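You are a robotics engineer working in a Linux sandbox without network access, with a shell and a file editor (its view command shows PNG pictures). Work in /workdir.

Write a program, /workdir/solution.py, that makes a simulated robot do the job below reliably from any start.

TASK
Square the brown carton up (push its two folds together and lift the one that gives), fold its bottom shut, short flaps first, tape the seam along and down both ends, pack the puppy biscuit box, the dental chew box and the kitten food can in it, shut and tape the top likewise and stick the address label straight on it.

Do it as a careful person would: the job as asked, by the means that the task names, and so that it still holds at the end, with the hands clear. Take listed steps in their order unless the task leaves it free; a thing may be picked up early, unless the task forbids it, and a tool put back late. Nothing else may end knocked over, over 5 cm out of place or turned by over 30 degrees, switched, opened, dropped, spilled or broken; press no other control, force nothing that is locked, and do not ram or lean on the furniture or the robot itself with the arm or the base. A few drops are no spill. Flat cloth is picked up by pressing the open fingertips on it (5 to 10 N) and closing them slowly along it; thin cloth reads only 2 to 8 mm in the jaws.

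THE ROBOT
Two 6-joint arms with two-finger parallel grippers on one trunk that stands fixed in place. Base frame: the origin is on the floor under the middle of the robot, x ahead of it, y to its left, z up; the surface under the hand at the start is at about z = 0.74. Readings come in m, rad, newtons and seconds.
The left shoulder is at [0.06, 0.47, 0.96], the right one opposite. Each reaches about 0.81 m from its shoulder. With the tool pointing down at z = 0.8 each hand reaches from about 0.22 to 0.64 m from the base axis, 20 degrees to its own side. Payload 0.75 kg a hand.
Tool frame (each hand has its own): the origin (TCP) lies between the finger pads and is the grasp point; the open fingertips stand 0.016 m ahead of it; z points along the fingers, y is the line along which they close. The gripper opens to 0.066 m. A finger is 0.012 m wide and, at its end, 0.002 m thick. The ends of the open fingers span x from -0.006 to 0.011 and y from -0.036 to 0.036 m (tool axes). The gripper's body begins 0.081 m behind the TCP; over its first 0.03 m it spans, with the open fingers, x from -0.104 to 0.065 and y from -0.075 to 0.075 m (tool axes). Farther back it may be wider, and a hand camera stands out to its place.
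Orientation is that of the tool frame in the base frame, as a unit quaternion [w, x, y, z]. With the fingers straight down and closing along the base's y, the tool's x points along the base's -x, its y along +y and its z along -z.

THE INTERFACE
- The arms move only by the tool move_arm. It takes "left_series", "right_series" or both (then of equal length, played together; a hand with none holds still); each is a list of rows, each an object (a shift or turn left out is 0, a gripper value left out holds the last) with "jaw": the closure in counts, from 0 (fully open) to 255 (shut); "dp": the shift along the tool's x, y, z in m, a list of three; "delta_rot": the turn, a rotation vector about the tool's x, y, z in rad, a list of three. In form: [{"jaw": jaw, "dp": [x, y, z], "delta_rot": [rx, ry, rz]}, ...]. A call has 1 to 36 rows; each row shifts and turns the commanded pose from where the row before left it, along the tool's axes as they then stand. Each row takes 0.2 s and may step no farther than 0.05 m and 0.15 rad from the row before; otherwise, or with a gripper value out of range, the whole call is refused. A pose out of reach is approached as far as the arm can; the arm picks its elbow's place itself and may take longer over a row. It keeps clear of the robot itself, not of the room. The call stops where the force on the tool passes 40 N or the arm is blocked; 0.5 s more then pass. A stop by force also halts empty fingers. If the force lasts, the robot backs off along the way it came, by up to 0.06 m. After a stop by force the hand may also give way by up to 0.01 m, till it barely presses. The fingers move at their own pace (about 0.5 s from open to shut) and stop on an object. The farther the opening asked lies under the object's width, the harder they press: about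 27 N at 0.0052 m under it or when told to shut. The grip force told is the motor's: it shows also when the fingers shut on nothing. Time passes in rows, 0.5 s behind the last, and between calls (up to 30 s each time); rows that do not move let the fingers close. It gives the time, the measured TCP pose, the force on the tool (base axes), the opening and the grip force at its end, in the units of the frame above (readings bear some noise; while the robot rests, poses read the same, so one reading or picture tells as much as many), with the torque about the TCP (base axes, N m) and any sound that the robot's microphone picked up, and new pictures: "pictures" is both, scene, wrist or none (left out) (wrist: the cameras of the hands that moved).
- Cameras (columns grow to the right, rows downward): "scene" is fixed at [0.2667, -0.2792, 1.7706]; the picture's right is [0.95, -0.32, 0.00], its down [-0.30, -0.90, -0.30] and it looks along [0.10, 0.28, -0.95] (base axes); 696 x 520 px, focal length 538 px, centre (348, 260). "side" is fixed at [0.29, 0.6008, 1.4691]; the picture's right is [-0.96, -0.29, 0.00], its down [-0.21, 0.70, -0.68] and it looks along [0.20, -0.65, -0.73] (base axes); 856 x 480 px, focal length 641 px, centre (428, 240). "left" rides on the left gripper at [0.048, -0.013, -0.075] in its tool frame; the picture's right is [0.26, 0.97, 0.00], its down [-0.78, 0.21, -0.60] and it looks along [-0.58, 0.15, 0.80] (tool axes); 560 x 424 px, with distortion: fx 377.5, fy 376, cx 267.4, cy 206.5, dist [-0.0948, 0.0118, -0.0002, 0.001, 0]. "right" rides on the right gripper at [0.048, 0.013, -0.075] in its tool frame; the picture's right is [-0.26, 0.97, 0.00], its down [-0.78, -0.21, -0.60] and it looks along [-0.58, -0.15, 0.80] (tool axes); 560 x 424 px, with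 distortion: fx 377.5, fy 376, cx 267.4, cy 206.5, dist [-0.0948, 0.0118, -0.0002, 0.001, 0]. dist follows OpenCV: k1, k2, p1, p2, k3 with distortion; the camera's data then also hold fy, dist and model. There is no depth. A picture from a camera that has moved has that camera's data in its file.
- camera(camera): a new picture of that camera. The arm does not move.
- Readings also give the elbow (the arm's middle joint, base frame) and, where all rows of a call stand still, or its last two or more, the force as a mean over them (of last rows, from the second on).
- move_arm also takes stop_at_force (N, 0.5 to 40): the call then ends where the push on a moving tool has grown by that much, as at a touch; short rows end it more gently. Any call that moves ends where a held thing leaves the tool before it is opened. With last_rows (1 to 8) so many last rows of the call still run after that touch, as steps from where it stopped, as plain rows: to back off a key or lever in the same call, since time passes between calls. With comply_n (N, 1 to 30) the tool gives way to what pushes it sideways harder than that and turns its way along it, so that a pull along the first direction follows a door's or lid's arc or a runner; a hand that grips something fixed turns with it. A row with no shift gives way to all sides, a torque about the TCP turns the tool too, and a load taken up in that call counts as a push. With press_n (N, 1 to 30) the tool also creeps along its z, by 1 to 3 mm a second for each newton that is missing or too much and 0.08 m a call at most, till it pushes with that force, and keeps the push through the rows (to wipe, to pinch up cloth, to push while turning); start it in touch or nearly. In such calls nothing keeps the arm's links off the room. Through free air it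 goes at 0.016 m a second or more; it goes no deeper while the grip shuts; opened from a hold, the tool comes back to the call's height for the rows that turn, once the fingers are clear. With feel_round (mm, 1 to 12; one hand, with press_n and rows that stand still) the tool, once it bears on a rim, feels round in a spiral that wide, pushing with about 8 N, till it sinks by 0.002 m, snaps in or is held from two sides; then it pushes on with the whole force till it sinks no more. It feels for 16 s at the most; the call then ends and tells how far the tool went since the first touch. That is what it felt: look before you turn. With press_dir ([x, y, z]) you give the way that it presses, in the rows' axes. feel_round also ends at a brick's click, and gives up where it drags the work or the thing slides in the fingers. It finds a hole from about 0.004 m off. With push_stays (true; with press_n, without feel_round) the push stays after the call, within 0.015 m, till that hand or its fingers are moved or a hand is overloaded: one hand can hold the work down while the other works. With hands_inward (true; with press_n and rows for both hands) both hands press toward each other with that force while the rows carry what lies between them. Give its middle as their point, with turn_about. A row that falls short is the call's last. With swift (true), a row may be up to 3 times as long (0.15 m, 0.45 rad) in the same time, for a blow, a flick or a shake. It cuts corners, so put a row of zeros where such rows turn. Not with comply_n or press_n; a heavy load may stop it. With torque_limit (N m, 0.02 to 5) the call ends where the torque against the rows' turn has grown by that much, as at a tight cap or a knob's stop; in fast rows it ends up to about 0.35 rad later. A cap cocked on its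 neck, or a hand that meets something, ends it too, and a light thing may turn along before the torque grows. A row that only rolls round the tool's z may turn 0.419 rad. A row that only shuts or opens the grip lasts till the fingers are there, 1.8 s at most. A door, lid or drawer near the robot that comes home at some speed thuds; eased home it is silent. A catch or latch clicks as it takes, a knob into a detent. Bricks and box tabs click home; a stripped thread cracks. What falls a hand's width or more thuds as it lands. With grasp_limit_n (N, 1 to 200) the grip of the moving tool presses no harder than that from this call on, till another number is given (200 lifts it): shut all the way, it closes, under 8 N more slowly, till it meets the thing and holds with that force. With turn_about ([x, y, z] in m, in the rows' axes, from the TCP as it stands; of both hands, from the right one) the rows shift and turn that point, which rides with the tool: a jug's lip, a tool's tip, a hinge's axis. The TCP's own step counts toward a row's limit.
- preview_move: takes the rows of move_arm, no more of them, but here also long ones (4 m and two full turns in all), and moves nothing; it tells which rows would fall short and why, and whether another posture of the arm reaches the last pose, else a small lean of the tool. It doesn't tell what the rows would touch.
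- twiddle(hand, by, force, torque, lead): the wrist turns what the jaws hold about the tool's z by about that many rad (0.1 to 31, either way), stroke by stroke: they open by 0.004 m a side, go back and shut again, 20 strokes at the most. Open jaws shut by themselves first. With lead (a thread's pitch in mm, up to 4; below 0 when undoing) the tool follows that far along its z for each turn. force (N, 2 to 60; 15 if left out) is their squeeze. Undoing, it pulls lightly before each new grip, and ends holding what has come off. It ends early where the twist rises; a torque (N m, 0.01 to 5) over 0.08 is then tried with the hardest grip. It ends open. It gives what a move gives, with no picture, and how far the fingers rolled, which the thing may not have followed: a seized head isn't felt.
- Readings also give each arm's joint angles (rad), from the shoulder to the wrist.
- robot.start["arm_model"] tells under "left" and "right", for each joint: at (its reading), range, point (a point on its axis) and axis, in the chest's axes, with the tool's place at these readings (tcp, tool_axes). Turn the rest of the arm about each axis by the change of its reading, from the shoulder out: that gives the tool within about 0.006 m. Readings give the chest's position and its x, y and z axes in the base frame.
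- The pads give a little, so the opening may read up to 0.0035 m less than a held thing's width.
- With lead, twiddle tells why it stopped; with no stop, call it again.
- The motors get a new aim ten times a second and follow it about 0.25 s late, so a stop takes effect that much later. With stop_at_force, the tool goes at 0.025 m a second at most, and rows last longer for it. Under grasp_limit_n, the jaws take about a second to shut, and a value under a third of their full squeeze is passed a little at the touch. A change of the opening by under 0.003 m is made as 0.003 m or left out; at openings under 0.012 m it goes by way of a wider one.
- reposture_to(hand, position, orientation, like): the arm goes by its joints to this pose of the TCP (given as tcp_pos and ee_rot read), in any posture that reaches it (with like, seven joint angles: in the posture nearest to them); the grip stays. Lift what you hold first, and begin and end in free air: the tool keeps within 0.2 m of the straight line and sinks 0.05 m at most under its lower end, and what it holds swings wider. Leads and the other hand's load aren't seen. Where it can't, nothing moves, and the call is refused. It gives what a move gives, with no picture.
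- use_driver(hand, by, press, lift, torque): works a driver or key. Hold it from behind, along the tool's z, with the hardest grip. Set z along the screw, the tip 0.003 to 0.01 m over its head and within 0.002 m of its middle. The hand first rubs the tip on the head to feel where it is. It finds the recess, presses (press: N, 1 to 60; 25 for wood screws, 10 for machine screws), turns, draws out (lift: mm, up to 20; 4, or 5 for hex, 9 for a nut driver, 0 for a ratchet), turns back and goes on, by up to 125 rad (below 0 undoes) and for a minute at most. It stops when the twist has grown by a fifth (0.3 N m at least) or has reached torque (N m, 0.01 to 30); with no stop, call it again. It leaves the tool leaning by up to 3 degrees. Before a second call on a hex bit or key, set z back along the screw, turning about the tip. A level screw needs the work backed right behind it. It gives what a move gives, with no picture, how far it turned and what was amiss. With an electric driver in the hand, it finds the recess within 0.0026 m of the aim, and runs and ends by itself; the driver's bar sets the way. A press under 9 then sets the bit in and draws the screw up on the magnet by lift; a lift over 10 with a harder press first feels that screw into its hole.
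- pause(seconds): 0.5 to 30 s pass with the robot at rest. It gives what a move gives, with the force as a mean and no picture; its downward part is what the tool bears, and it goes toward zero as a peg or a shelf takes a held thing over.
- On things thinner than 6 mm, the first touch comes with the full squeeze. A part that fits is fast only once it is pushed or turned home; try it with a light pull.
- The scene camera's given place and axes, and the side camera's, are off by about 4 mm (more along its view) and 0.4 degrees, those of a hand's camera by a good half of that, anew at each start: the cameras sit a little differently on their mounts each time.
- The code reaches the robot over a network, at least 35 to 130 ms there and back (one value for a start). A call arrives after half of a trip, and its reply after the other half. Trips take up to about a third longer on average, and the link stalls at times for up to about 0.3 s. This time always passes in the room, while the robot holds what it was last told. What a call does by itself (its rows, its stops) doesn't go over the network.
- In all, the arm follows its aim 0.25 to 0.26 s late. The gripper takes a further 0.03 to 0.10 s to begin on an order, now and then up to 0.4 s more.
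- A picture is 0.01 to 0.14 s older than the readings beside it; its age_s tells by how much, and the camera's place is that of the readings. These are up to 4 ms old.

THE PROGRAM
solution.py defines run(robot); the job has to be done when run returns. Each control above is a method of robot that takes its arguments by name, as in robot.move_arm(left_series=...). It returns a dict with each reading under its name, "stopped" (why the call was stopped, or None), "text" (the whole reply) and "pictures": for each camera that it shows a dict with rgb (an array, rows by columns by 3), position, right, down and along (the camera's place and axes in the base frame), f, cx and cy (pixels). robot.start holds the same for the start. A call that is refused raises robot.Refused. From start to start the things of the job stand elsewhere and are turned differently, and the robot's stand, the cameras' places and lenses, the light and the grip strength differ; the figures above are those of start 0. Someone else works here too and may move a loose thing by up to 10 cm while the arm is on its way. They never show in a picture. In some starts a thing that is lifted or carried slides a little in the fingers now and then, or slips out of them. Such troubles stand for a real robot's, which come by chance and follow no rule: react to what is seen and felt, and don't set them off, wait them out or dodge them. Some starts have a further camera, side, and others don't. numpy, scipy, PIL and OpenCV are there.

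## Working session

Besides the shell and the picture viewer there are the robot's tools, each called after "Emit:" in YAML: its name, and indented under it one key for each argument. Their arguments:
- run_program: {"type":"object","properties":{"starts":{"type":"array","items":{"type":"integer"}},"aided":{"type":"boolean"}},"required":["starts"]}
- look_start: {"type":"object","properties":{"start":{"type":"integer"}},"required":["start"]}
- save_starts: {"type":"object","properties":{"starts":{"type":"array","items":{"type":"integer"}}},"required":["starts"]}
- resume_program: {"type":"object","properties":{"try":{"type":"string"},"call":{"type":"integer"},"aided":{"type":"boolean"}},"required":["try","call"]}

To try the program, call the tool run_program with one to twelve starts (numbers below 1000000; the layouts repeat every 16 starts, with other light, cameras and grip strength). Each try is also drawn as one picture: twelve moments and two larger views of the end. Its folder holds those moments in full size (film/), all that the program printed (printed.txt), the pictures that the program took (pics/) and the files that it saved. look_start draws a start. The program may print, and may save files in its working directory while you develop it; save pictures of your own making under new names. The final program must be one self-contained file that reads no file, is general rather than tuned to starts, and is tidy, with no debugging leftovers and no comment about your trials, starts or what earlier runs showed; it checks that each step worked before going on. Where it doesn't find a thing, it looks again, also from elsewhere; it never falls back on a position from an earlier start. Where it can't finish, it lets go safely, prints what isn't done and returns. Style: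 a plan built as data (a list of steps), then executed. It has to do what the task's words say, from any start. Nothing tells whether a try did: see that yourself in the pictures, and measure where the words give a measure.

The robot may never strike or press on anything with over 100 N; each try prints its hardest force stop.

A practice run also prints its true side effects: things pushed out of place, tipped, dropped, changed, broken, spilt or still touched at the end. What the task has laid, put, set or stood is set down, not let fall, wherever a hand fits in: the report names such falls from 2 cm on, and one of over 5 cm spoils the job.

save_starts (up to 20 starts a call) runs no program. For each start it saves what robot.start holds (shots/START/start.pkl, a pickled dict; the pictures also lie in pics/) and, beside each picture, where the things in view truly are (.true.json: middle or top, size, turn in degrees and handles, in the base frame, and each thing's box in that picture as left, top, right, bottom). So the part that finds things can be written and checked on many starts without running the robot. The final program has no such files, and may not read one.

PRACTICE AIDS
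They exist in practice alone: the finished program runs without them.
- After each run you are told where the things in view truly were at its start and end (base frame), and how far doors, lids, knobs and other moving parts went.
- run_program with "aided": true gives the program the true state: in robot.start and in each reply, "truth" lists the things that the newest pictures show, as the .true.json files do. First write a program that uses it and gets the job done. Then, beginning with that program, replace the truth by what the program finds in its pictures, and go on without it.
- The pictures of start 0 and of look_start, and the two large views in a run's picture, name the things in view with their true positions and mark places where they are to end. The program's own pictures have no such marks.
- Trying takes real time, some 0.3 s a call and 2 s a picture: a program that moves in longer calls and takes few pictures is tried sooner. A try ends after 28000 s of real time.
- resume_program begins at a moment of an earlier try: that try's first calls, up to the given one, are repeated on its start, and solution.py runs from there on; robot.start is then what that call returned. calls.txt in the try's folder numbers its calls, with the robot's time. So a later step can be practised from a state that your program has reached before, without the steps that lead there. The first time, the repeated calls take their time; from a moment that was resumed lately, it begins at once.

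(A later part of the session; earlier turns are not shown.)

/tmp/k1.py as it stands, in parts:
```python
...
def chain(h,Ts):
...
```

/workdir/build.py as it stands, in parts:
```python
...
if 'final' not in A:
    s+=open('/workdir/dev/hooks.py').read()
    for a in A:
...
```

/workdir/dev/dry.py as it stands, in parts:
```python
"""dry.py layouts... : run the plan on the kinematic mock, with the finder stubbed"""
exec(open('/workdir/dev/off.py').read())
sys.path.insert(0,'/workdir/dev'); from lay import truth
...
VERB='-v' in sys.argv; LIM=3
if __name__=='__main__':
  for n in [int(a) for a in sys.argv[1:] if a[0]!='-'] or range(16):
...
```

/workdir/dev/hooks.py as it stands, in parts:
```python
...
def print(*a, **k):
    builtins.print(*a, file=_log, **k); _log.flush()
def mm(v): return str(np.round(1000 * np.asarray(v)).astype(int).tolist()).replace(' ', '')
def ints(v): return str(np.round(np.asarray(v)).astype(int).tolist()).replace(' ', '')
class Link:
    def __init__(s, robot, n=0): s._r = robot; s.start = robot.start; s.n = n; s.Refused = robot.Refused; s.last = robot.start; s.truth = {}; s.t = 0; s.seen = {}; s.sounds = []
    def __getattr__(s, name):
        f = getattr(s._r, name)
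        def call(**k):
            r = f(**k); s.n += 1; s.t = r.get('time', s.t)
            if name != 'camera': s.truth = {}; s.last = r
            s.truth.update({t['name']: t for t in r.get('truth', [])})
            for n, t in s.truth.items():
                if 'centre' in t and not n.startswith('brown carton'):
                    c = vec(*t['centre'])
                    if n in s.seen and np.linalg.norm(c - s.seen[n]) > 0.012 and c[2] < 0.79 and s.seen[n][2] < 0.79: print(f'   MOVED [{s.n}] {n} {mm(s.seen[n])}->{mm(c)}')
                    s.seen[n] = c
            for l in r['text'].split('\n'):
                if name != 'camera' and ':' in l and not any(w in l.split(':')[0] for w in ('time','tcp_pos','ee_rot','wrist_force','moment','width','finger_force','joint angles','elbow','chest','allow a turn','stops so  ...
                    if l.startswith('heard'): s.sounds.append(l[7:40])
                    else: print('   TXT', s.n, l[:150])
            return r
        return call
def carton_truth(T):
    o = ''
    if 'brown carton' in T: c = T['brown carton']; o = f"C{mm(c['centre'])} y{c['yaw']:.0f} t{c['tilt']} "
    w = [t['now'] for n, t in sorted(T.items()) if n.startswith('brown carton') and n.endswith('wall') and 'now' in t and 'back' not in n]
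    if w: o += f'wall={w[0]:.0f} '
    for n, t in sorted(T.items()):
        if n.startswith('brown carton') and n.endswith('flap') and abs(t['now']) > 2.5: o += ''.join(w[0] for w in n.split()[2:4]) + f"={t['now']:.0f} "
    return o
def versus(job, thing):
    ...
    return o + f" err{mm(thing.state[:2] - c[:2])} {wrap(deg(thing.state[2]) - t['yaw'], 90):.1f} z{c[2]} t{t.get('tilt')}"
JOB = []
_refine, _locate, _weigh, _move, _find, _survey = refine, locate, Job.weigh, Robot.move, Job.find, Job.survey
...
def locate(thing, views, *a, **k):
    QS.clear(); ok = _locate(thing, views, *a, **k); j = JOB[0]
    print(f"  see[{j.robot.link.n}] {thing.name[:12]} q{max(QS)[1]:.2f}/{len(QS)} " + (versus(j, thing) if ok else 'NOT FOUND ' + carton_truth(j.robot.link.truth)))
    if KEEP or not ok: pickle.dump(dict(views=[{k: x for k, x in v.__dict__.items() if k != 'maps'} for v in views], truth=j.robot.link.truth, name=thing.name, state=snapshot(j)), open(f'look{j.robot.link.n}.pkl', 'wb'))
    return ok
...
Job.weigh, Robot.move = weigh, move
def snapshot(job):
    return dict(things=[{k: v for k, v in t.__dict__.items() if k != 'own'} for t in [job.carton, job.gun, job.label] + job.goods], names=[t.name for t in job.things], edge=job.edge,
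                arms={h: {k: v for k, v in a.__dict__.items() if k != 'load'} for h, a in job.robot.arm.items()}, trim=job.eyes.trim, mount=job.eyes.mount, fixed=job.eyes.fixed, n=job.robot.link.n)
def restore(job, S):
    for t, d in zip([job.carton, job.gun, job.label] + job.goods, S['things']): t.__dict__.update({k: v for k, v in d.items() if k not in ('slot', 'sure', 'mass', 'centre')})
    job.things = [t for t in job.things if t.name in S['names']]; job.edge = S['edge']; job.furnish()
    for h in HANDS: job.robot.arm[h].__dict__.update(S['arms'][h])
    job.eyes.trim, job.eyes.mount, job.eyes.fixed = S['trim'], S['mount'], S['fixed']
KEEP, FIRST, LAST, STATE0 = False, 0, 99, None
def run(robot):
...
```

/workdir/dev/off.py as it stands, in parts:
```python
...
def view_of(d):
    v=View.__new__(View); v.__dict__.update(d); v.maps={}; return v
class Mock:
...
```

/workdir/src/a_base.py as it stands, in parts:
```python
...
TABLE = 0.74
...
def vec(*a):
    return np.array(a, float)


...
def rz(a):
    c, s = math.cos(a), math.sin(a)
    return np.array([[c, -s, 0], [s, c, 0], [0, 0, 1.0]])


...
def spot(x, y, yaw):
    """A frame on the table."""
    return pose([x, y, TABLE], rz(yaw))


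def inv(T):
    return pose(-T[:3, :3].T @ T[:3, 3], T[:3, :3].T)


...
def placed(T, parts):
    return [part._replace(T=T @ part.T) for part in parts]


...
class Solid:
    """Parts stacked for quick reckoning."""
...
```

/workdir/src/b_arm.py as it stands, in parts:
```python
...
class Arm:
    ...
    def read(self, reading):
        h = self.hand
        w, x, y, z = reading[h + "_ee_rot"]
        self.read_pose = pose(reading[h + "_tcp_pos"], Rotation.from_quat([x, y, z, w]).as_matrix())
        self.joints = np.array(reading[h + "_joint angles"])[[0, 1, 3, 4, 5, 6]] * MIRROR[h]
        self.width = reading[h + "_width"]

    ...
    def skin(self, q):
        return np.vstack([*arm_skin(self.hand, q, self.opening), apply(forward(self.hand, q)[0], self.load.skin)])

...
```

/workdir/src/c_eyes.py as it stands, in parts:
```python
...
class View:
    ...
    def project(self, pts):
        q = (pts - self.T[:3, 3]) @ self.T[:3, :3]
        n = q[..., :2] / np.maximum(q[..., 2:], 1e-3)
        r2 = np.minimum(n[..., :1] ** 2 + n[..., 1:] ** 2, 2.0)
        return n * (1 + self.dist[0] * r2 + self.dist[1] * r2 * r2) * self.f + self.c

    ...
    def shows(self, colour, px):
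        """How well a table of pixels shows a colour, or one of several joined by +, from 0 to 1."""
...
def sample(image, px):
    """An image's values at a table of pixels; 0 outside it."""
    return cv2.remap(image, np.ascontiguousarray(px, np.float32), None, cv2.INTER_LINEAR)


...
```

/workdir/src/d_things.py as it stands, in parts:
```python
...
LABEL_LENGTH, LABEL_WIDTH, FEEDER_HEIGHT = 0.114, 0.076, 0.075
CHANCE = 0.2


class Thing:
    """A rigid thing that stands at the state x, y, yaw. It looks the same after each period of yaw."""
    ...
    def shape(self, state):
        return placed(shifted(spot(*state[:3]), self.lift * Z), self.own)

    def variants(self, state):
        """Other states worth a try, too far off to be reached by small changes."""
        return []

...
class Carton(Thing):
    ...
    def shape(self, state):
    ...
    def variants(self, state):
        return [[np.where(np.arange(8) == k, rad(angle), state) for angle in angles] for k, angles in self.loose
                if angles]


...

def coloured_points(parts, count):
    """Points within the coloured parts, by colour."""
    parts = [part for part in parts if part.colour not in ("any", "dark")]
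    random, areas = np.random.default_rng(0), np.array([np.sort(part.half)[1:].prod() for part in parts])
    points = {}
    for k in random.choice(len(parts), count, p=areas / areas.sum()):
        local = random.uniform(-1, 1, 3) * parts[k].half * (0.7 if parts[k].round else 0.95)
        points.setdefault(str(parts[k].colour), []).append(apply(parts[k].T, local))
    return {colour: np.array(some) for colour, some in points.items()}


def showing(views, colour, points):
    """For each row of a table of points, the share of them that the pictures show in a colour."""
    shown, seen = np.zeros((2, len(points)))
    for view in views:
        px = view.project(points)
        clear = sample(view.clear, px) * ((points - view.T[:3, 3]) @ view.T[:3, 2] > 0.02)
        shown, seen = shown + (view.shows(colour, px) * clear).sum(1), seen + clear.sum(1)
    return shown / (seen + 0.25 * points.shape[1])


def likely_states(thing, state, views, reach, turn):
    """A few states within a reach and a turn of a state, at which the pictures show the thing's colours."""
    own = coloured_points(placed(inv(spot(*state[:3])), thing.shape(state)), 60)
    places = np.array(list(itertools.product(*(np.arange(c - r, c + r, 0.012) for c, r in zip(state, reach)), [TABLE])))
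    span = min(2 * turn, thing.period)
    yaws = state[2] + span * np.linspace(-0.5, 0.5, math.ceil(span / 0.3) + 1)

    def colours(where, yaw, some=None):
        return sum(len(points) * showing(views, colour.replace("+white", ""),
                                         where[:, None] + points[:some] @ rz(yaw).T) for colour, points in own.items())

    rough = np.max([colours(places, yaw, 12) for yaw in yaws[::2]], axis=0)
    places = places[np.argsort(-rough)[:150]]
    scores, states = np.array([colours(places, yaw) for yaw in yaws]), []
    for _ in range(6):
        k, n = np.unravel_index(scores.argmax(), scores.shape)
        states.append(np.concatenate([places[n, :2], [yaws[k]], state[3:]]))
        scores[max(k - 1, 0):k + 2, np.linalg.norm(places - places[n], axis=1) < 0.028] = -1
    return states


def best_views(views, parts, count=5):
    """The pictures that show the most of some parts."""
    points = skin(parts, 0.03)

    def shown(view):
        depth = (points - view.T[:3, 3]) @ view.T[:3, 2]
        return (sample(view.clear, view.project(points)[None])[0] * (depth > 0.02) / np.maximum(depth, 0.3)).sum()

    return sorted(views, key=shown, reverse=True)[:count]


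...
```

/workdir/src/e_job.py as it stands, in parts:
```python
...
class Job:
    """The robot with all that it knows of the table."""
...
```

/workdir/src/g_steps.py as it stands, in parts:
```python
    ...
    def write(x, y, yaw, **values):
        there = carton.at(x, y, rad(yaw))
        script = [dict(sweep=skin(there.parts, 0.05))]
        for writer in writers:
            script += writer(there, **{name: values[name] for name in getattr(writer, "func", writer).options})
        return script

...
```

```bash
cd /workdir && python3 - <<'E'
s=open('src/d_things.py').read()
a=s.index('def coloured_points'); b=s.index('def best_views')
s=s[:a]+'''def showing(views, colour, points):
    """For each row of a table of points, the share of them that the pictures show in a colour."""
    shown, seen = np.zeros((2, len(points)))
    for view in views:
        px = view.project(points)
        clear = sample(view.clear, px) * ((points - view.T[:3, 3]) @ view.T[:3, 2] > 0.02)
        shown, seen = shown + (view.shows(colour, px) * clear).sum(1), seen + clear.sum(1)
    return shown / (seen + points.shape[1])


def coloured(parts):
    return [part for part in parts if part.colour not in ("any", "dark")]


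def silhouetting(thing, views):
    """A function that tells for a state how much more the thing's silhouettes hold of its colours than of others."""
    colour = "+".join(sorted({part.colour for part in coloured(thing.shape(np.zeros(8)))}))
    tints = []
    for view in views:
        px = np.stack(np.meshgrid(*[np.arange(0, size, 4) for size in view.clear.shape[::-1]]), -1)
        tint = 0.6 * view.shows(colour, px) + 0.4 * view.shows(colour.replace("+white", ""), px) - 0.5
        tints.append(tint * sample(view.clear, px))

    def held(state):
        solid, total = Solid(coloured(thing.shape(state))), 0
        corners = np.where(solid.round[:, None, None], OCTAGONS, CORNERS) * solid.half[:, None]
        corners = corners @ solid.T[:, :3, :3].transpose(0, 2, 1) + solid.T[:, None, :3, 3]
        for view, tint in zip(views, tints):
            mask, middle = np.zeros(tint.shape, np.uint8), corners.mean((0, 1)) - view.T[:3, 3]
            if middle @ view.T[:3, 2] > 0.03:
                for hull in (view.project(corners) / 4).round().astype(np.int32):
                    cv2.fillConvexPoly(mask, cv2.convexHull(hull), 1)
                total += tint[mask > 0].sum() * np.linalg.norm(middle) / view.f[0]
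        return total

    return held


def climb(score, state, spread, steps):
    """A better state by random steps that get smaller. Returns its score and the state."""
    random, best = np.random.default_rng(0), score(state)
    for size in np.geomspace(1, 0.2, steps):
        other = state + size * spread * random.normal(size=len(state)) * (random.random(len(state)) < 0.6)
        best, state = max((best, state), (score(other), other), key=lambda pair: pair[0])
    return best, state


def likely_states(thing, state, views, reach, turn):
    """A few states within a reach and a turn of a state, at which the pictures show the thing's colours."""
    parts = coloured(placed(inv(spot(*state[:3])), thing.shape(state)))
    points = np.random.default_rng(0).permutation(skin(parts, 0.02))[:24]
    colour = "+".join(sorted({part.colour for part in parts})).replace("+white", "")
    places = np.array(list(itertools.product(*(np.arange(c - r, c + r, 0.012) for c, r in zip(state, reach)), [TABLE])))
    span = min(2 * turn, thing.period)
    yaws = state[2] + span * np.linspace(-0.5, 0.5, math.ceil(span / 0.4) + 1)
    scores = np.array([showing(views, colour, places[:, None] + points @ rz(yaw).T) for yaw in yaws])
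    states = [state, *itertools.chain(*thing.variants(state))]
    for _ in range(12):
        k, n = np.unravel_index(scores.argmax(), scores.shape)
        states.append(np.concatenate([places[n, :2], [yaws[k]], state[3:]]))
        scores[max(k - 1, 0):k + 2, np.linalg.norm(places - places[n], axis=1) < 0.045] = -1
    score, spread = silhouetting(thing, views), thing.spread * np.where(np.arange(len(state)) == 3, 5, 2.5)
    for steps, keep in ((25, 5), (100, 3)):
        found = sorted((climb(score, state, spread, steps) for state in states), key=lambda pair: -pair[0])
        states = [state for _, state in found[:keep]]
    return states


'''+s[b:]
s=s.replace("CHANCE = 0.2\n","""CHANCE = 0.2
CORNERS = np.array(list(itertools.product((-1, 1), repeat=3)) * 2)
OCTAGONS = np.array([(math.cos(a), math.sin(a), z) for a in np.arange(8) * math.pi / 4 for z in (-1, 1)])
""")
open('src/d_things.py','w').write(s)
E
cat > dev/t2.py <<'E'
"""t2.py pickles... : perturb the believed state and see whether the finder recovers it"""
exec(open('/workdir/dev/off.py').read())
H=open('/workdir/dev/hooks.py').read()
exec(H[H.index('def mm'):H.index('class Link')]); exec(H[H.index('def carton_truth'):H.index('JOB = []')]); exec(H[H.index('def snapshot'):H.index('KEEP, FIRST')])
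def load(f):
    d=pickle.load(open(f,'rb')); job=Job(Mock(0))
    if d['state']['things'][2]['state'] is None: job.furnish=lambda:0
    restore(job,d['state']); job.robot.link.truth=d['truth']
    return job,[view_of(v) for v in d['views']],next(t for t in [job.carton,job.gun,job.label]+job.goods if t.name==d['name'])
if __name__=='__main__':
  N=int(sys.argv[1]); rng=np.random.default_rng(1)
  for f in sys.argv[2:]:
    job,V,th=load(f); s0=th.state.copy(); t=time.time(); ok=locate(th,V,job.parts(th)); print(f[5:],th.name[:8],len(V),ok,versus(job,th)[:110],f'{time.time()-t:.1f}s')
    if not ok: continue
    s1=th.state.copy(); o=''
    for k in range(N):
        th.state=s1.copy(); a=rng.uniform(0,6.28); th.state[:2]+=rng.uniform(0.02,0.1)*vec(math.cos(a),math.sin(a)); th.state[2]+=rng.normal()*0.2
        ok=locate(th,V,job.parts(th)); d=th.state-s1; o+=' -' if not ok else ' +' if np.abs(d[:2]).max()<0.004 else f' WRONG{mm(d[:2])}'
    if N: print('      ',o)
E
python3 dev/t2.py 4 runs/089_start0/look{33,44,49}.pkl runs/089_start7/look{44,54,62}.pkl runs/090_start3/look{75,84,93}.pkl runs/089_start{2,3}/look33.pkl
```

```text
089_start0/look33.pkl brown ca 2 True [463,-109] [91,178,0,0,0,0] err[4,4,0] 0.9 | C[460,-113,742] y-90 t0 wall=2  0.1s
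        + + + +
089_start0/look44.pkl brown ca 4 True [476,-224] [100,177,0,0,0,0] err[2,2,1] -0.0 | C[474,-226,742] y-80 t0 wall=2  2.2s
        + + + +
089_start0/look49.pkl brown ca 4 True [475,-224] [100,178,0,0,0,0] err[1,2,0] -0.0 | C[474,-226,742] y-80 t0 wall=2  0.5s
        + + + +
089_start7/look44.pkl brown ca 4 True [449,-239] [87,105,0,0,0,0] err[-2,-2,1] 0.2 | C[451,-236,742] y-93 t0 wall=74  0.4s
        + + + +
089_start7/look54.pkl brown ca 4 False [449,-238] [87,90,0,0,0,0] err[-1,-50,11] -2.8 | C[453,-47,742] y-90 t0 wall=21  2.1s
089_start7/look62.pkl brown ca 2 True [451,-47] [91,159,0,0,0,0] err[-1,1,0] 0.8 | C[453,-47,742] y-90 t0 wall=21  0.1s
        + WRONG[44,7] - +
090_start3/look75.pkl brown ca 2 True [355,-242] [100,178,0,0,0,0] err[-13,-3,0] -0.3 | C[367,-239,742] y-80 t0 wall=2  0.4s
        + + + +
090_start3/look84.pkl brown ca 2 True [356,-242] [100,178,0,0,0,0] err[-11,-3,0] -0.4 | C[367,-239,742] y-80 t0 wall=2  0.4s
        + + + +
090_start3/look93.pkl brown ca 2 True [356,-241] [100,178,0,0,0,0] err[-11,-3,0] -0.4 | C[367,-238,742] y-80 t0 wall=2  0.4s
        + + + +
089_start2/look33.pkl brown ca 2 True [403,-152] [88,178,0,0,0,0] err[-10,-3,0] -0.5 | C[412,-149,742] y-92 t0 wall=2  0.1s
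        + + + +
089_start3/look33.pkl brown ca 2 True [362,-192] [92,178,0,0,0,0] err[-12,-3,0] -0.3 | C[373,-189,742] y-88 t0 wall=2  0.1s
        + + + +
```

```bash
cd /workdir; wc -l src/* dev/*.py; cat src/a_base.py src/b_arm.py
```

```text
   164 src/a_base.py
   355 src/b_arm.py
   182 src/c_eyes.py
   320 src/d_things.py
   231 src/e_job.py
   411 src/f_scripts.py
   198 src/g_steps.py
    70 dev/dry.py
    14 dev/g1.py
     8 dev/g2.py
   100 dev/hooks.py
    16 dev/lay.py
    46 dev/off.py
    28 dev/s1.py
    15 dev/t1.py
    19 dev/t2.py
    44 dev/x1.py
  2221 total
"""Squares up a flat carton, shuts and tapes its bottom, packs it, shuts and tapes its top and labels it."""
import copy
import functools
import itertools
import math
from collections import namedtuple

import cv2
import numpy as np
from scipy.ndimage import gaussian_filter1d, maximum_filter1d
from scipy.spatial.transform import Rotation

# ---------------------------------------------------------------- geometry

X, Y, Z = np.eye(3)
TABLE = 0.74
rad, deg = np.radians, np.degrees


class Failure(Exception):
    """Something could not be done."""


def vec(*a):
    return np.array(a, float)


def unit(v):
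    v = np.asarray(v, float)
    return v / np.linalg.norm(v, axis=-1, keepdims=True)


def rot(v):
    return cv2.Rodrigues(np.asarray(v, float))[0]


def rotvec(R):
    return Rotation.from_matrix(R).as_rotvec()


def rx(a):
    c, s = math.cos(a), math.sin(a)
    return np.array([[1.0, 0, 0], [0, c, -s], [0, s, c]])


def ry(a):
    c, s = math.cos(a), math.sin(a)
    return np.array([[c, 0, s], [0, 1.0, 0], [-s, 0, c]])


def rz(a):
    c, s = math.cos(a), math.sin(a)
    return np.array([[c, -s, 0], [s, c, 0], [0, 0, 1.0]])


def pose(p=(0, 0, 0), R=None):
    T = np.eye(4)
    T[:3, 3] = p
    if R is not None:
        T[:3, :3] = R
    return T


def spot(x, y, yaw):
    """A frame on the table."""
    return pose([x, y, TABLE], rz(yaw))


def inv(T):
    return pose(-T[:3, :3].T @ T[:3, 3], T[:3, :3].T)


def apply(T, pts):
    return np.asarray(pts, float) @ T[:3, :3].T + T[:3, 3]


def shifted(T, by):
    return pose(T[:3, 3] + by, T[:3, :3])


def aim(z, y=None, x=None):
    """Axes with z as given and y (or x) as near as may be to the one given."""
    z = unit(z)
    x = unit(np.cross(y, z) if y is not None else np.asarray(x, float) - z * np.dot(x, z))
    return np.column_stack([x, np.cross(z, x), z])


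def slant(away, toward, angle):
    """The direction that is turned by an angle in degrees from one axis toward another."""
    return away * math.cos(rad(angle)) + toward * math.sin(rad(angle))


def between(A, B, s):
    return pose(A[:3, 3] + s * (B[:3, 3] - A[:3, 3]), A[:3, :3] @ rot(s * rotvec(A[:3, :3].T @ B[:3, :3])))


def gap(A, B):
    """The distance and the angle between two poses."""
    cosine = (np.sum(A[:3, :3] * B[:3, :3]) - 1) / 2
    return np.linalg.norm(B[:3, 3] - A[:3, 3]), math.acos(min(1, max(-1, cosine)))


def wrap(a, period=2 * math.pi):
    return (a + period / 2) % period - period / 2


Part = namedtuple("Part", "T half colour round")


def block(x, y, z, colour="any"):
    """A block between the given bounds."""
    low, high = np.array([x, y, z], float).T
    return Part(pose((low + high) / 2), np.abs(high - low) / 2, colour, False)


def drum(x, y, radius, z, colour="any"):
    """An upright cylinder."""
    return Part(pose([x, y, (z[0] + z[1]) / 2]), vec(radius, radius, (z[1] - z[0]) / 2), colour, True)


def placed(T, parts):
    return [part._replace(T=T @ part.T) for part in parts]


def skin(parts, step):
    """Points all over the parts' faces."""
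    points = []
    for part in parts:
        grid = np.stack(np.meshgrid(*[np.linspace(-1, 1, math.ceil(2 * h / step) + 1) for h in part.half]), -1)
        grid = grid[np.abs(grid).max(-1) == 1]
        if part.round:
            grid[:, :2] /= np.maximum(np.linalg.norm(grid[:, :2], axis=1, keepdims=True), 1)
        points.append(apply(part.T, grid * part.half))
    return np.vstack(points)


class Solid:
    """Parts stacked for quick reckoning."""

    def __init__(self, parts):
        self.T, self.half, self.colour, self.round = (np.array(column) for column in zip(*parts))

    def distances(self, pts):
        """How near the points come to each part; below 0 inside it."""
        local = np.abs((pts - self.T[:, None, :3, 3]) @ self.T[:, :3, :3])
        local[self.round, :, 0] = np.hypot(local[self.round, :, 0], local[self.round, :, 1])
        local[self.round, :, 1] = 0
        out = local - self.half[:, None]
        deepest = np.maximum(np.maximum(out[..., 0], out[..., 1]), out[..., 2]).min(1)
        np.maximum(out, 0, out=out)
        return np.sqrt(np.einsum("pnk,pnk->pn", out, out).min(1)) + np.minimum(deepest, 0)

    def entries(self, eye, rays):
        """How far each unit ray runs before it enters each part."""
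        start = (eye - self.T[:, None, :3, 3]) @ self.T[:, :3, :3]
        way = rays @ self.T[:, :3, :3] + 1e-12
        half = np.maximum(self.half[:, None] - 0.0002, 0.0001)
        first, second = (-half - start) / way, (half - start) / way
        near, far = np.minimum(first, second).max(-1), np.maximum(first, second).min(-1)
        for k in np.flatnonzero(self.round):
            a, b = (way[k, :, :2] ** 2).sum(-1), way[k, :, :2] @ start[k, 0, :2]
            root = np.sqrt(np.maximum(b * b - a * (start[k, 0, :2] @ start[k, 0, :2] - half[k, 0, 0] ** 2), 0))
            near[k], far[k] = np.maximum(near[k], (-b - root) / a), np.minimum(far[k], (root - b) / a)
        return np.where((near < far) & (far > 0), near, np.inf)


# ---------------------------------------------------------------- the arms

HANDS = ("left", "right")
SIDE = {"left": 1, "right": -1}
OTHER = {"left": "right", "right": "left"}
SHOULDER = {hand: vec(0.06, 0.47 * side, 0.96) for hand, side in SIDE.items()}
MIRROR = {"left": vec(-1, 1, 1, -1, 1, -1), "right": np.ones(6)}
UPPER, UPPER_BEND, FORE, HAND, TIP = 0.3059, 0.1974, 0.3, 0.1998, 0.016
LIMITS = np.array([[-3.05, 3.05], [-1.81, 1.22], [0.26, 3.1], [-3.05, 3.05], [0.08, 2.19], [-3.05, 3.05]])
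OPEN, SHUT, FULL_GRIP = 0.066, 0.0, 200
STIFFNESS = vec(80, 225, 165, 65, 85, 28)
FRICTION = vec(4.2, 4.0, 4.0, 2.0, 1.8, 4.8) / 1000
FRICTION_PER_LOAD = vec(0, 0.48, 0.4, 0, 0, 0)
SAG = np.array([[0, 11, 0, 0, 0, 0], [0, 24, 19, 0, 0, 0], [0, 19, 9, 35, 24, 0]]) / 1000
STAND = [block((-0.4, 0.175), (-0.62, 0.62), (0.7, 0.835))] + [drum(0.06, 0.47 * side, 0.075, (0.8, 1.0))
                                                                for side in SIDE.values()]
GRIPPER = {hand: [block((-0.035, 0.022), (-0.075, 0.075), (-0.098, -0.073)),
                  block((0.02, 0.063), (-0.013 * side - 0.014, -0.013 * side + 0.014), (-0.09, -0.068)),
                  block((-0.105, -0.04), (-0.027, 0.027), (-0.14, -0.097)),
                  block((-0.035, 0.032), (-0.032, 0.032), (-0.215, -0.098))] for hand, side in SIDE.items()}
GRIPPER_SKIN = {hand: skin(parts, 0.017) for hand, parts in GRIPPER.items()}
LINK = [block((-0.035, 0.035), (-0.035, 0.035), (0, FORE))]
LINK_SKIN = skin(LINK, 0.04)
FINGER_SKIN = np.array([(x * min(0.003 + 0.32 * back, 0.023), y * min(0.002 + 0.37 * back, 0.025), TIP - back)
                        for back in np.arange(0, 0.09, 0.008) for x in (-1, 1) for y in (0, 1)])


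def tip(point, R):
    """The tool pose with axes R whose fingertips are at the point."""
    return pose(np.asarray(point, float) - TIP * R[:, 2], R)


def fingers(opening):
    one = FINGER_SKIN + opening / 2 * Y
    return np.vstack([one, one * vec(1, -1, 1)])


def forward(hand, q):
    """Tool pose, elbow and wrist for six joint angles (counted as on the right arm)."""
    elbow = SHOULDER[hand] + UPPER * (rz(q[0]) @ ry(q[1] + UPPER_BEND))[:, 2]
    R = rz(q[0]) @ ry(q[1] + q[2])
    wrist = elbow + FORE * R[:, 2]
    R = R @ rz(q[3]) @ ry(q[4]) @ rz(q[5])
    return pose(wrist + HAND * R[:, 2], R), elbow, wrist


def solve(hand, T):
    """The joint angles for a tool pose, with the elbow up and the wrist bent forward, and how far they keep from
    their nearest limit: below 0 where the pose is out of reach."""
    w = T[:3, 3] - HAND * T[:3, 2] - SHOULDER[hand]
    far = math.hypot(*w)
    d = min(max(far, 0.05), UPPER + FORE - 0.0001)
    q0 = math.atan2(w[1], w[0])
    lean = math.atan2(math.hypot(w[0], w[1]), w[2]) - math.acos((UPPER ** 2 + d * d - FORE ** 2) / (2 * UPPER * d))
    q1 = lean - UPPER_BEND
    q2 = math.acos((d * d - UPPER ** 2 - FORE ** 2) / (2 * UPPER * FORE)) + UPPER_BEND
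    M = (rz(q0) @ ry(q1 + q2)).T @ T[:3, :3]
    q = vec(q0, q1, q2, math.atan2(M[1, 2], M[0, 2]), math.acos(min(1, max(-1, M[2, 2]))),
            math.atan2(M[2, 1], -M[2, 0]))
    return q, min((q - LIMITS[:, 0]).min(), (LIMITS[:, 1] - q).min()) - 10 * abs(far - d)


def posture(hand, T):
    q, slack = solve(hand, T)
    if slack <= 0:
        raise Failure(f"the {hand} arm cannot reach {T[:3, 3].round(3)}")
    return q


def links(hand, q):
    """The frames of the tool, the forearm and the upper arm."""
    T, elbow, wrist = forward(hand, q)
    level = rz(q[0])
    return T, pose(elbow, level @ ry(q[1] + q[2])), pose(SHOULDER[hand], level @ ry(q[1] + UPPER_BEND))


def arm_parts(hand, q, opening):
    T, fore, upper = links(hand, q)
    jaws = [block((-wide, wide), (-opening / 2 - wide, opening / 2 + wide), z)
            for wide, z in ((0.012, (-0.012, TIP)), (0.024, (-0.073, -0.012)))]
    return placed(T, GRIPPER[hand] + jaws) + placed(fore, LINK) + placed(upper, LINK)


def arm_skin(hand, q, opening):
    """Points on the fingers, and on the rest of the hand and the forearm."""
    T, fore, _ = links(hand, q)
    return apply(T, fingers(opening)), np.vstack([apply(T, GRIPPER_SKIN[hand]), apply(fore, LINK_SKIN)])


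def levers(hand, q):
    """The tool pose, the points where weights act and a function that gives the joint torques of a force."""
    T, elbow, wrist = forward(hand, q)
    level, fore = rz(q[0])[:, 1], rz(q[0]) @ ry(q[1] + q[2])
    axes = np.array([Z, level, level, fore[:, 2], (fore @ rz(q[3]))[:, 1], T[:3, 2]])
    pivots = np.array([SHOULDER[hand], SHOULDER[hand], elbow, wrist, wrist, wrist])
    return T, (elbow, wrist, T[:3, 3]), lambda point, force: (np.cross(axes, point - pivots)) @ force


class Load:
    """What a hand carries: a thing in whose frame the tool has the pose grip, and the point with which it touches."""

    def __init__(self, thing=None, grip=np.eye(4), share=1.0, touch=None):
        self.thing, self.grip = thing, grip
        self.parts = placed(inv(grip), thing.own) if thing else []
        self.skin = skin(self.parts, 0.02) if thing else np.zeros((0, 3))
        self.mass, self.centre = (share * thing.mass, apply(inv(grip), thing.centre)) if thing else (0.0, 0 * Z)
        self.touch = TIP * Z if touch is None else apply(inv(grip), touch)


class Arm:
    """One soft arm. It leads each wanted pose by the sag and the friction of its joints, and by the wanted push."""

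    def __init__(self, hand, reading):
        self.hand, self.opening, self.load, self.anchored = hand, OPEN, Load(), False
        self.zero, self.flex, self.play, self.way = np.zeros((4, 6))
        self.read(reading)
        self.sent = self.read_pose
        self.stay()

    def read(self, reading):
        h = self.hand
        w, x, y, z = reading[h + "_ee_rot"]
        self.read_pose = pose(reading[h + "_tcp_pos"], Rotation.from_quat([x, y, z, w]).as_matrix())
        self.joints = np.array(reading[h + "_joint angles"])[[0, 1, 3, 4, 5, 6]] * MIRROR[h]
        self.width = reading[h + "_width"]

    def weight_lag(self, q):
        T, points, torque = levers(self.hand, q)
        lag = sum(sag * torque(point, Z) for sag, point in zip(SAG, points))
        return lag + torque(apply(T, self.load.centre), 9.81 * self.load.mass * Z) / STIFFNESS

    def error(self, lag):
        """How far the joints truly stand from their readings."""
        return self.zero - self.flex * lag - self.play * np.tanh(lag / 0.0005)

    @property
    def true_joints(self):
        return self.joints + self.error(self.weight_lag(self.joints))

    @property
    def pose(self):
        return forward(self.hand, self.true_joints)[0]

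    @property
    def miss(self):
        """How far the point that touches stands from its goal."""
        return apply(self.pose, self.load.touch) - apply(self.goal, self.load.touch)

    def stay(self):
        """Want the pose that the arm has now."""
        self.q, self.goal, self.push, self.offset = self.true_joints, self.pose, np.zeros(3), np.zeros(3)

    def feel(self):
        """From now on allow for where the surface truly is along the push, and steer against the miss across it."""
        way = self.push / max(np.linalg.norm(self.push), 1e-9)
        steered = self.offset - 0.7 * self.miss
        self.offset = np.clip(steered + way * (way @ (self.miss - steered)), -0.015, 0.015)

    def skin(self, q):
        return np.vstack([*arm_skin(self.hand, q, self.opening), apply(forward(self.hand, q)[0], self.load.skin)])

    def parts(self, q):
        return arm_parts(self.hand, q, self.opening) + placed(forward(self.hand, q)[0], self.load.parts)

    def lead(self, q, way, push):
        """The pose to command so that the joints come to q and the hand pushes as wanted."""
        T, _, torque = levers(self.hand, q)
        lag = self.weight_lag(q)
        friction = way * (FRICTION + FRICTION_PER_LOAD * np.abs(lag))
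        give = torque(apply(T, self.load.touch), push) / STIFFNESS
        return forward(self.hand, q - self.error(lag) + lag + friction + give)[0]

    def follow(self, stations):
        """The commanded poses and openings along a list of (pose, push, opening), and the state that they end in."""
        commands, q, way = [], self.q, self.way
        for T, push, opening in stations:
            last, wanted = q, shifted(T, self.offset)
            if max(gap(forward(self.hand, q)[0], wanted)) > 1e-6:
                q = posture(self.hand, wanted)
            if np.abs(q - last).max() > 1.5:
                raise Failure(f"the {self.hand} wrist would have to swing round")
            way = np.clip(way + (q - last) / 0.002, -1, 1)
            commands.append((self.lead(q, way, push), opening))
        return commands, (T, q, way, push)


def route(arm, goal, obstacles, margin=0.03):
    """Joint angles at the corners of a way to the goal posture that keeps clear of the obstacles."""
    solid, random = Solid(obstacles), np.random.default_rng(0)
    ends = np.minimum(solid.distances(arm.skin(arm.q)), solid.distances(arm.skin(goal)))
    needed = np.minimum(margin, ends - 0.002 - 0.15 * np.abs(ends))

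    def free(q):
        ahead = UPPER * math.sin(q[1] + UPPER_BEND) + FORE * math.sin(q[1] + q[2])
        return ahead > 0.03 and q[1] + q[2] > 1.1 and (solid.distances(arm.skin(q)) >= needed).all()

    def clear(a, b):
        steps = np.linspace(0, 1, int(np.abs(b - a).max() / 0.05) + 2)[1:-1]
        return all(free(a + s * (b - a)) for s in random.permutation(steps))

    if clear(arm.q, goal):
        return [arm.q, goal]
    trees = [[arm.q]], [[goal]]
    for attempt in range(1500):
        wish = arm.q + random.random(6) * (goal - arm.q) + random.normal(size=6) * (0.2 + attempt / 1000)
        wish = np.clip(wish, LIMITS[:, 0] + 0.1, LIMITS[:, 1] - 0.1)
        grown, other = trees[attempt % 2], trees[1 - attempt % 2]
        near = min(grown, key=lambda way: np.abs(way[-1] - wish).sum())
        new = near[-1] + (wish - near[-1]) * min(1, 0.7 / np.abs(wish - near[-1]).max())
        if not (free(new) and clear(near[-1], new)):
            continue
        grown.append(near + [new])
        near = min(other, key=lambda way: np.abs(way[-1] - new).sum())
        if clear(new, near[-1]):
            corners = (grown[-1] + near[::-1])[::-1 if attempt % 2 else 1]
            way = corners[:1]
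            while len(corners) > 1:
                reach = next(k for k in range(len(corners) - 1, 0, -1) if k == 1 or clear(corners[0], corners[k]))
                corners = corners[reach:]
                way.append(corners[0])
            return way
    raise Failure(f"the {arm.hand} arm finds no free way")


def paced(hand, corners, pace):
    """Joint angles, one set for each row, along the corners of a way."""
    rows = []
    for a, b in zip(corners, corners[1:]):
        fine = np.linspace(a, b, int(np.abs(b - a).max() / 0.02) + 2)
        poses = [forward(hand, q)[0] for q in fine]
        gaps = np.array([gap(A, B) for A, B in zip(poses, poses[1:])]) / vec(0.042, 0.13)
        length = np.append(0, np.cumsum(np.maximum(gaps.max(1), np.abs(fine[1] - fine[0]).max() / 0.2))) / pace
        marks = np.linspace(0, length[-1], math.ceil(length[-1] + 1e-9) + 1)[1:]
        rows += [a + s * (b - a) for s in np.interp(marks, length, np.linspace(0, 1, len(fine)))] + [b]
    return rows[:-1]


def path_from(start, poses):
    """The poses of a way; they are given as one pose, as a list of poses or as a shift."""
    if not isinstance(poses, np.ndarray):
        return [start, *poses]
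    return [start, poses if poses.ndim == 2 else shifted(start, poses)]


def lay_out(stations, left=(), right=(), push=None, jaws=None, speed=0.025, turn=0.1, dwell=0):
    """Add a leg to the hands' stations, one for each row.

    The hands go together through their poses, at a speed and a turn per row, and then rest for some rows.
    push gives a hand the force (N) that it is to exert from now on, jaws its opening (m).
    """
    paths = {hand: path_from(stations[hand][-1][0], poses) for hand, poses in zip(HANDS, (left, right))}
    count = max(2, *map(len, paths.values())) + dwell
    paths = {hand: path + path[-1:] * (count - len(path)) for hand, path in paths.items()}
    pushes = {hand: (way[-1][1], np.asarray((push or {}).get(hand, way[-1][1]), float))
              for hand, way in stations.items()}
    openings = {hand: (jaws or {}).get(hand, way[-1][2]) for hand, way in stations.items()}
    for k in range(count - 1):
        rows = max(max(d / speed, a / turn) for d, a in [gap(path[k], path[k + 1]) for path in paths.values()])
        if k == 0:
            rows = max(rows, *(np.linalg.norm(b - a) / 3 for a, b in pushes.values()))
        rows = max(1, math.ceil(rows - 1e-4))
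        for s, (hand, (a, b)) in itertools.product(np.arange(1, rows + 1) / rows, pushes.items()):
            stations[hand].append((between(paths[hand][k], paths[hand][k + 1], s), b if k else a + s * (b - a),
                                   openings[hand]))


class Robot:
    """Both arms. Each call has rows for both, since an idle hand would let its push go."""

    def __init__(self, link):
        self.link, self.heard, self.grip_limit = link, "", FULL_GRIP
        self.arm = {hand: Arm(hand, link.start) for hand in HANDS}
        self.left, self.right = self.arm["left"], self.arm["right"]

    def call(self, control, **arguments):
        try:
            reading = getattr(self.link, control)(**arguments)
        except self.link.Refused as refusal:
            raise Failure(f"the robot refused a move ({refusal})") from refusal
        for arm in self.arm.values():
            arm.read(reading)
        self.heard += reading["text"]
        return reading

    def move(self, *legs, may_stop=False):
        """Carry out legs (see lay_out) in one sweep. Returns whether they ran to their end."""
        stations = {hand: [(arm.goal, arm.push, arm.opening)] for hand, arm in self.arm.items()}
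        for leg in legs:
            lay_out(stations, **leg)
        commands, ends = zip(*(self.arm[hand].follow(stations[hand][1:]) for hand in HANDS))
        stopped = self.play(commands)
        for (hand, arm), end in zip(self.arm.items(), ends):
            if not stopped:
                arm.goal, arm.q, arm.way, arm.push = end
                continue
            arm.sent, arm.anchored = arm.read_pose, False
            if any(hand in leg or hand in leg.get("push", ()) for leg in legs):
                arm.stay()
        if stopped and not may_stop:
            raise Failure(f"a move was stopped ({stopped})")
        return not stopped

    def play(self, commands):
        """Send both hands' commanded poses and openings as rows. Returns why they were stopped, or None."""
        rows = [[(arm.sent, arm.opening) for arm in self.arm.values()]]
        for row in zip(*commands):
            pairs = [(A, B, opening) for (A, _), (B, opening) in zip(rows[-1], row)]
            pieces = math.ceil(max(max(d / 0.049, a / 0.148, 1) for d, a in [gap(A, B) for A, B, _ in pairs]))
            rows += [[(between(A, B, (k + 1) / pieces), opening) for A, B, opening in pairs] for k in range(pieces)]
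        for first in range(0, len(rows) - 1, 36):
            series = {}
            for arm, own in zip(self.arm.values(), zip(*rows[first:first + 37])):
                steps = [(inv(A) @ B, opening) for (A, _), (B, opening) in zip(own, own[1:])]
                series[arm.hand + "_series"] = [
                    {"jaw": round(255 * (1 - opening / OPEN)), "dp": D[:3, 3].round(7).tolist(),
                     "delta_rot": rotvec(D[:3, :3]).round(7).tolist()} for D, opening in steps]
                arm.sent, arm.opening = own[-1]
            reading = self.call("move_arm", grasp_limit_n=self.grip_limit, **series)
            if reading["stopped"] or "approached as far" in reading["text"]:
                return reading["stopped"] or "out of reach"
        return None

    def anchor(self, hand):
        """In free air: go to the goal by the joints, after which the commanded pose is known exactly."""
        arm = self.arm[hand]
        arm.push, arm.anchored = np.zeros(3), True
        arm.sent = arm.lead(arm.q, arm.way, arm.push)
        x, y, z, w = Rotation.from_matrix(arm.sent[:3, :3]).as_quat().tolist()
        self.call("reposture_to", hand=hand, position=arm.sent[:3, 3].tolist(), orientation=[w, x, y, z],
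                  like=np.insert(arm.q * MIRROR[hand], 2, 0.0).tolist())

    def travel(self, obstacles, goals, jaws=None):
        """Take hands through free air to their goals, round the obstacles and each other."""
        ends, rows = {hand: posture(hand, T) for hand, T in goals.items()}, {}
        order = sorted(ends, key=lambda hand: -self.apart({hand: ends[hand]}))
        for hand in order:
            arm, other = self.arm[hand], self.arm[OTHER[hand]]
            arm.offset, arm.opening = np.zeros(3), (jaws or {}).get(hand, arm.opening)
            beside = other.parts(ends[other.hand] if other.hand in rows else other.q)
            rows[hand] = paced(hand, route(arm, ends[hand], obstacles + beside), 0.5 if arm.load.parts else 1)
        together = all(self.apart({hand: way[min(k, len(way) - 1)] for hand, way in rows.items()}) > 0.04
                       for k in range(max(map(len, rows.values()))))
        for hands in [order] if together else [[hand] for hand in order]:
            self.move(dict({hand: [forward(hand, q)[0] for q in rows[hand]] for hand in hands}, speed=1, turn=1))
        for hand in order:
            arm = self.arm[hand]
            if (not arm.anchored or np.linalg.norm(arm.miss) > 0.015) and not self.arm[OTHER[hand]].push.any():
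                self.anchor(hand)

    def apart(self, joints):
        """The room between the arms, with some of them at other joint angles."""
        left, right = (joints.get(hand, self.arm[hand].q) for hand in HANDS)
        return Solid(self.right.parts(right)).distances(self.left.skin(left)).min()
```

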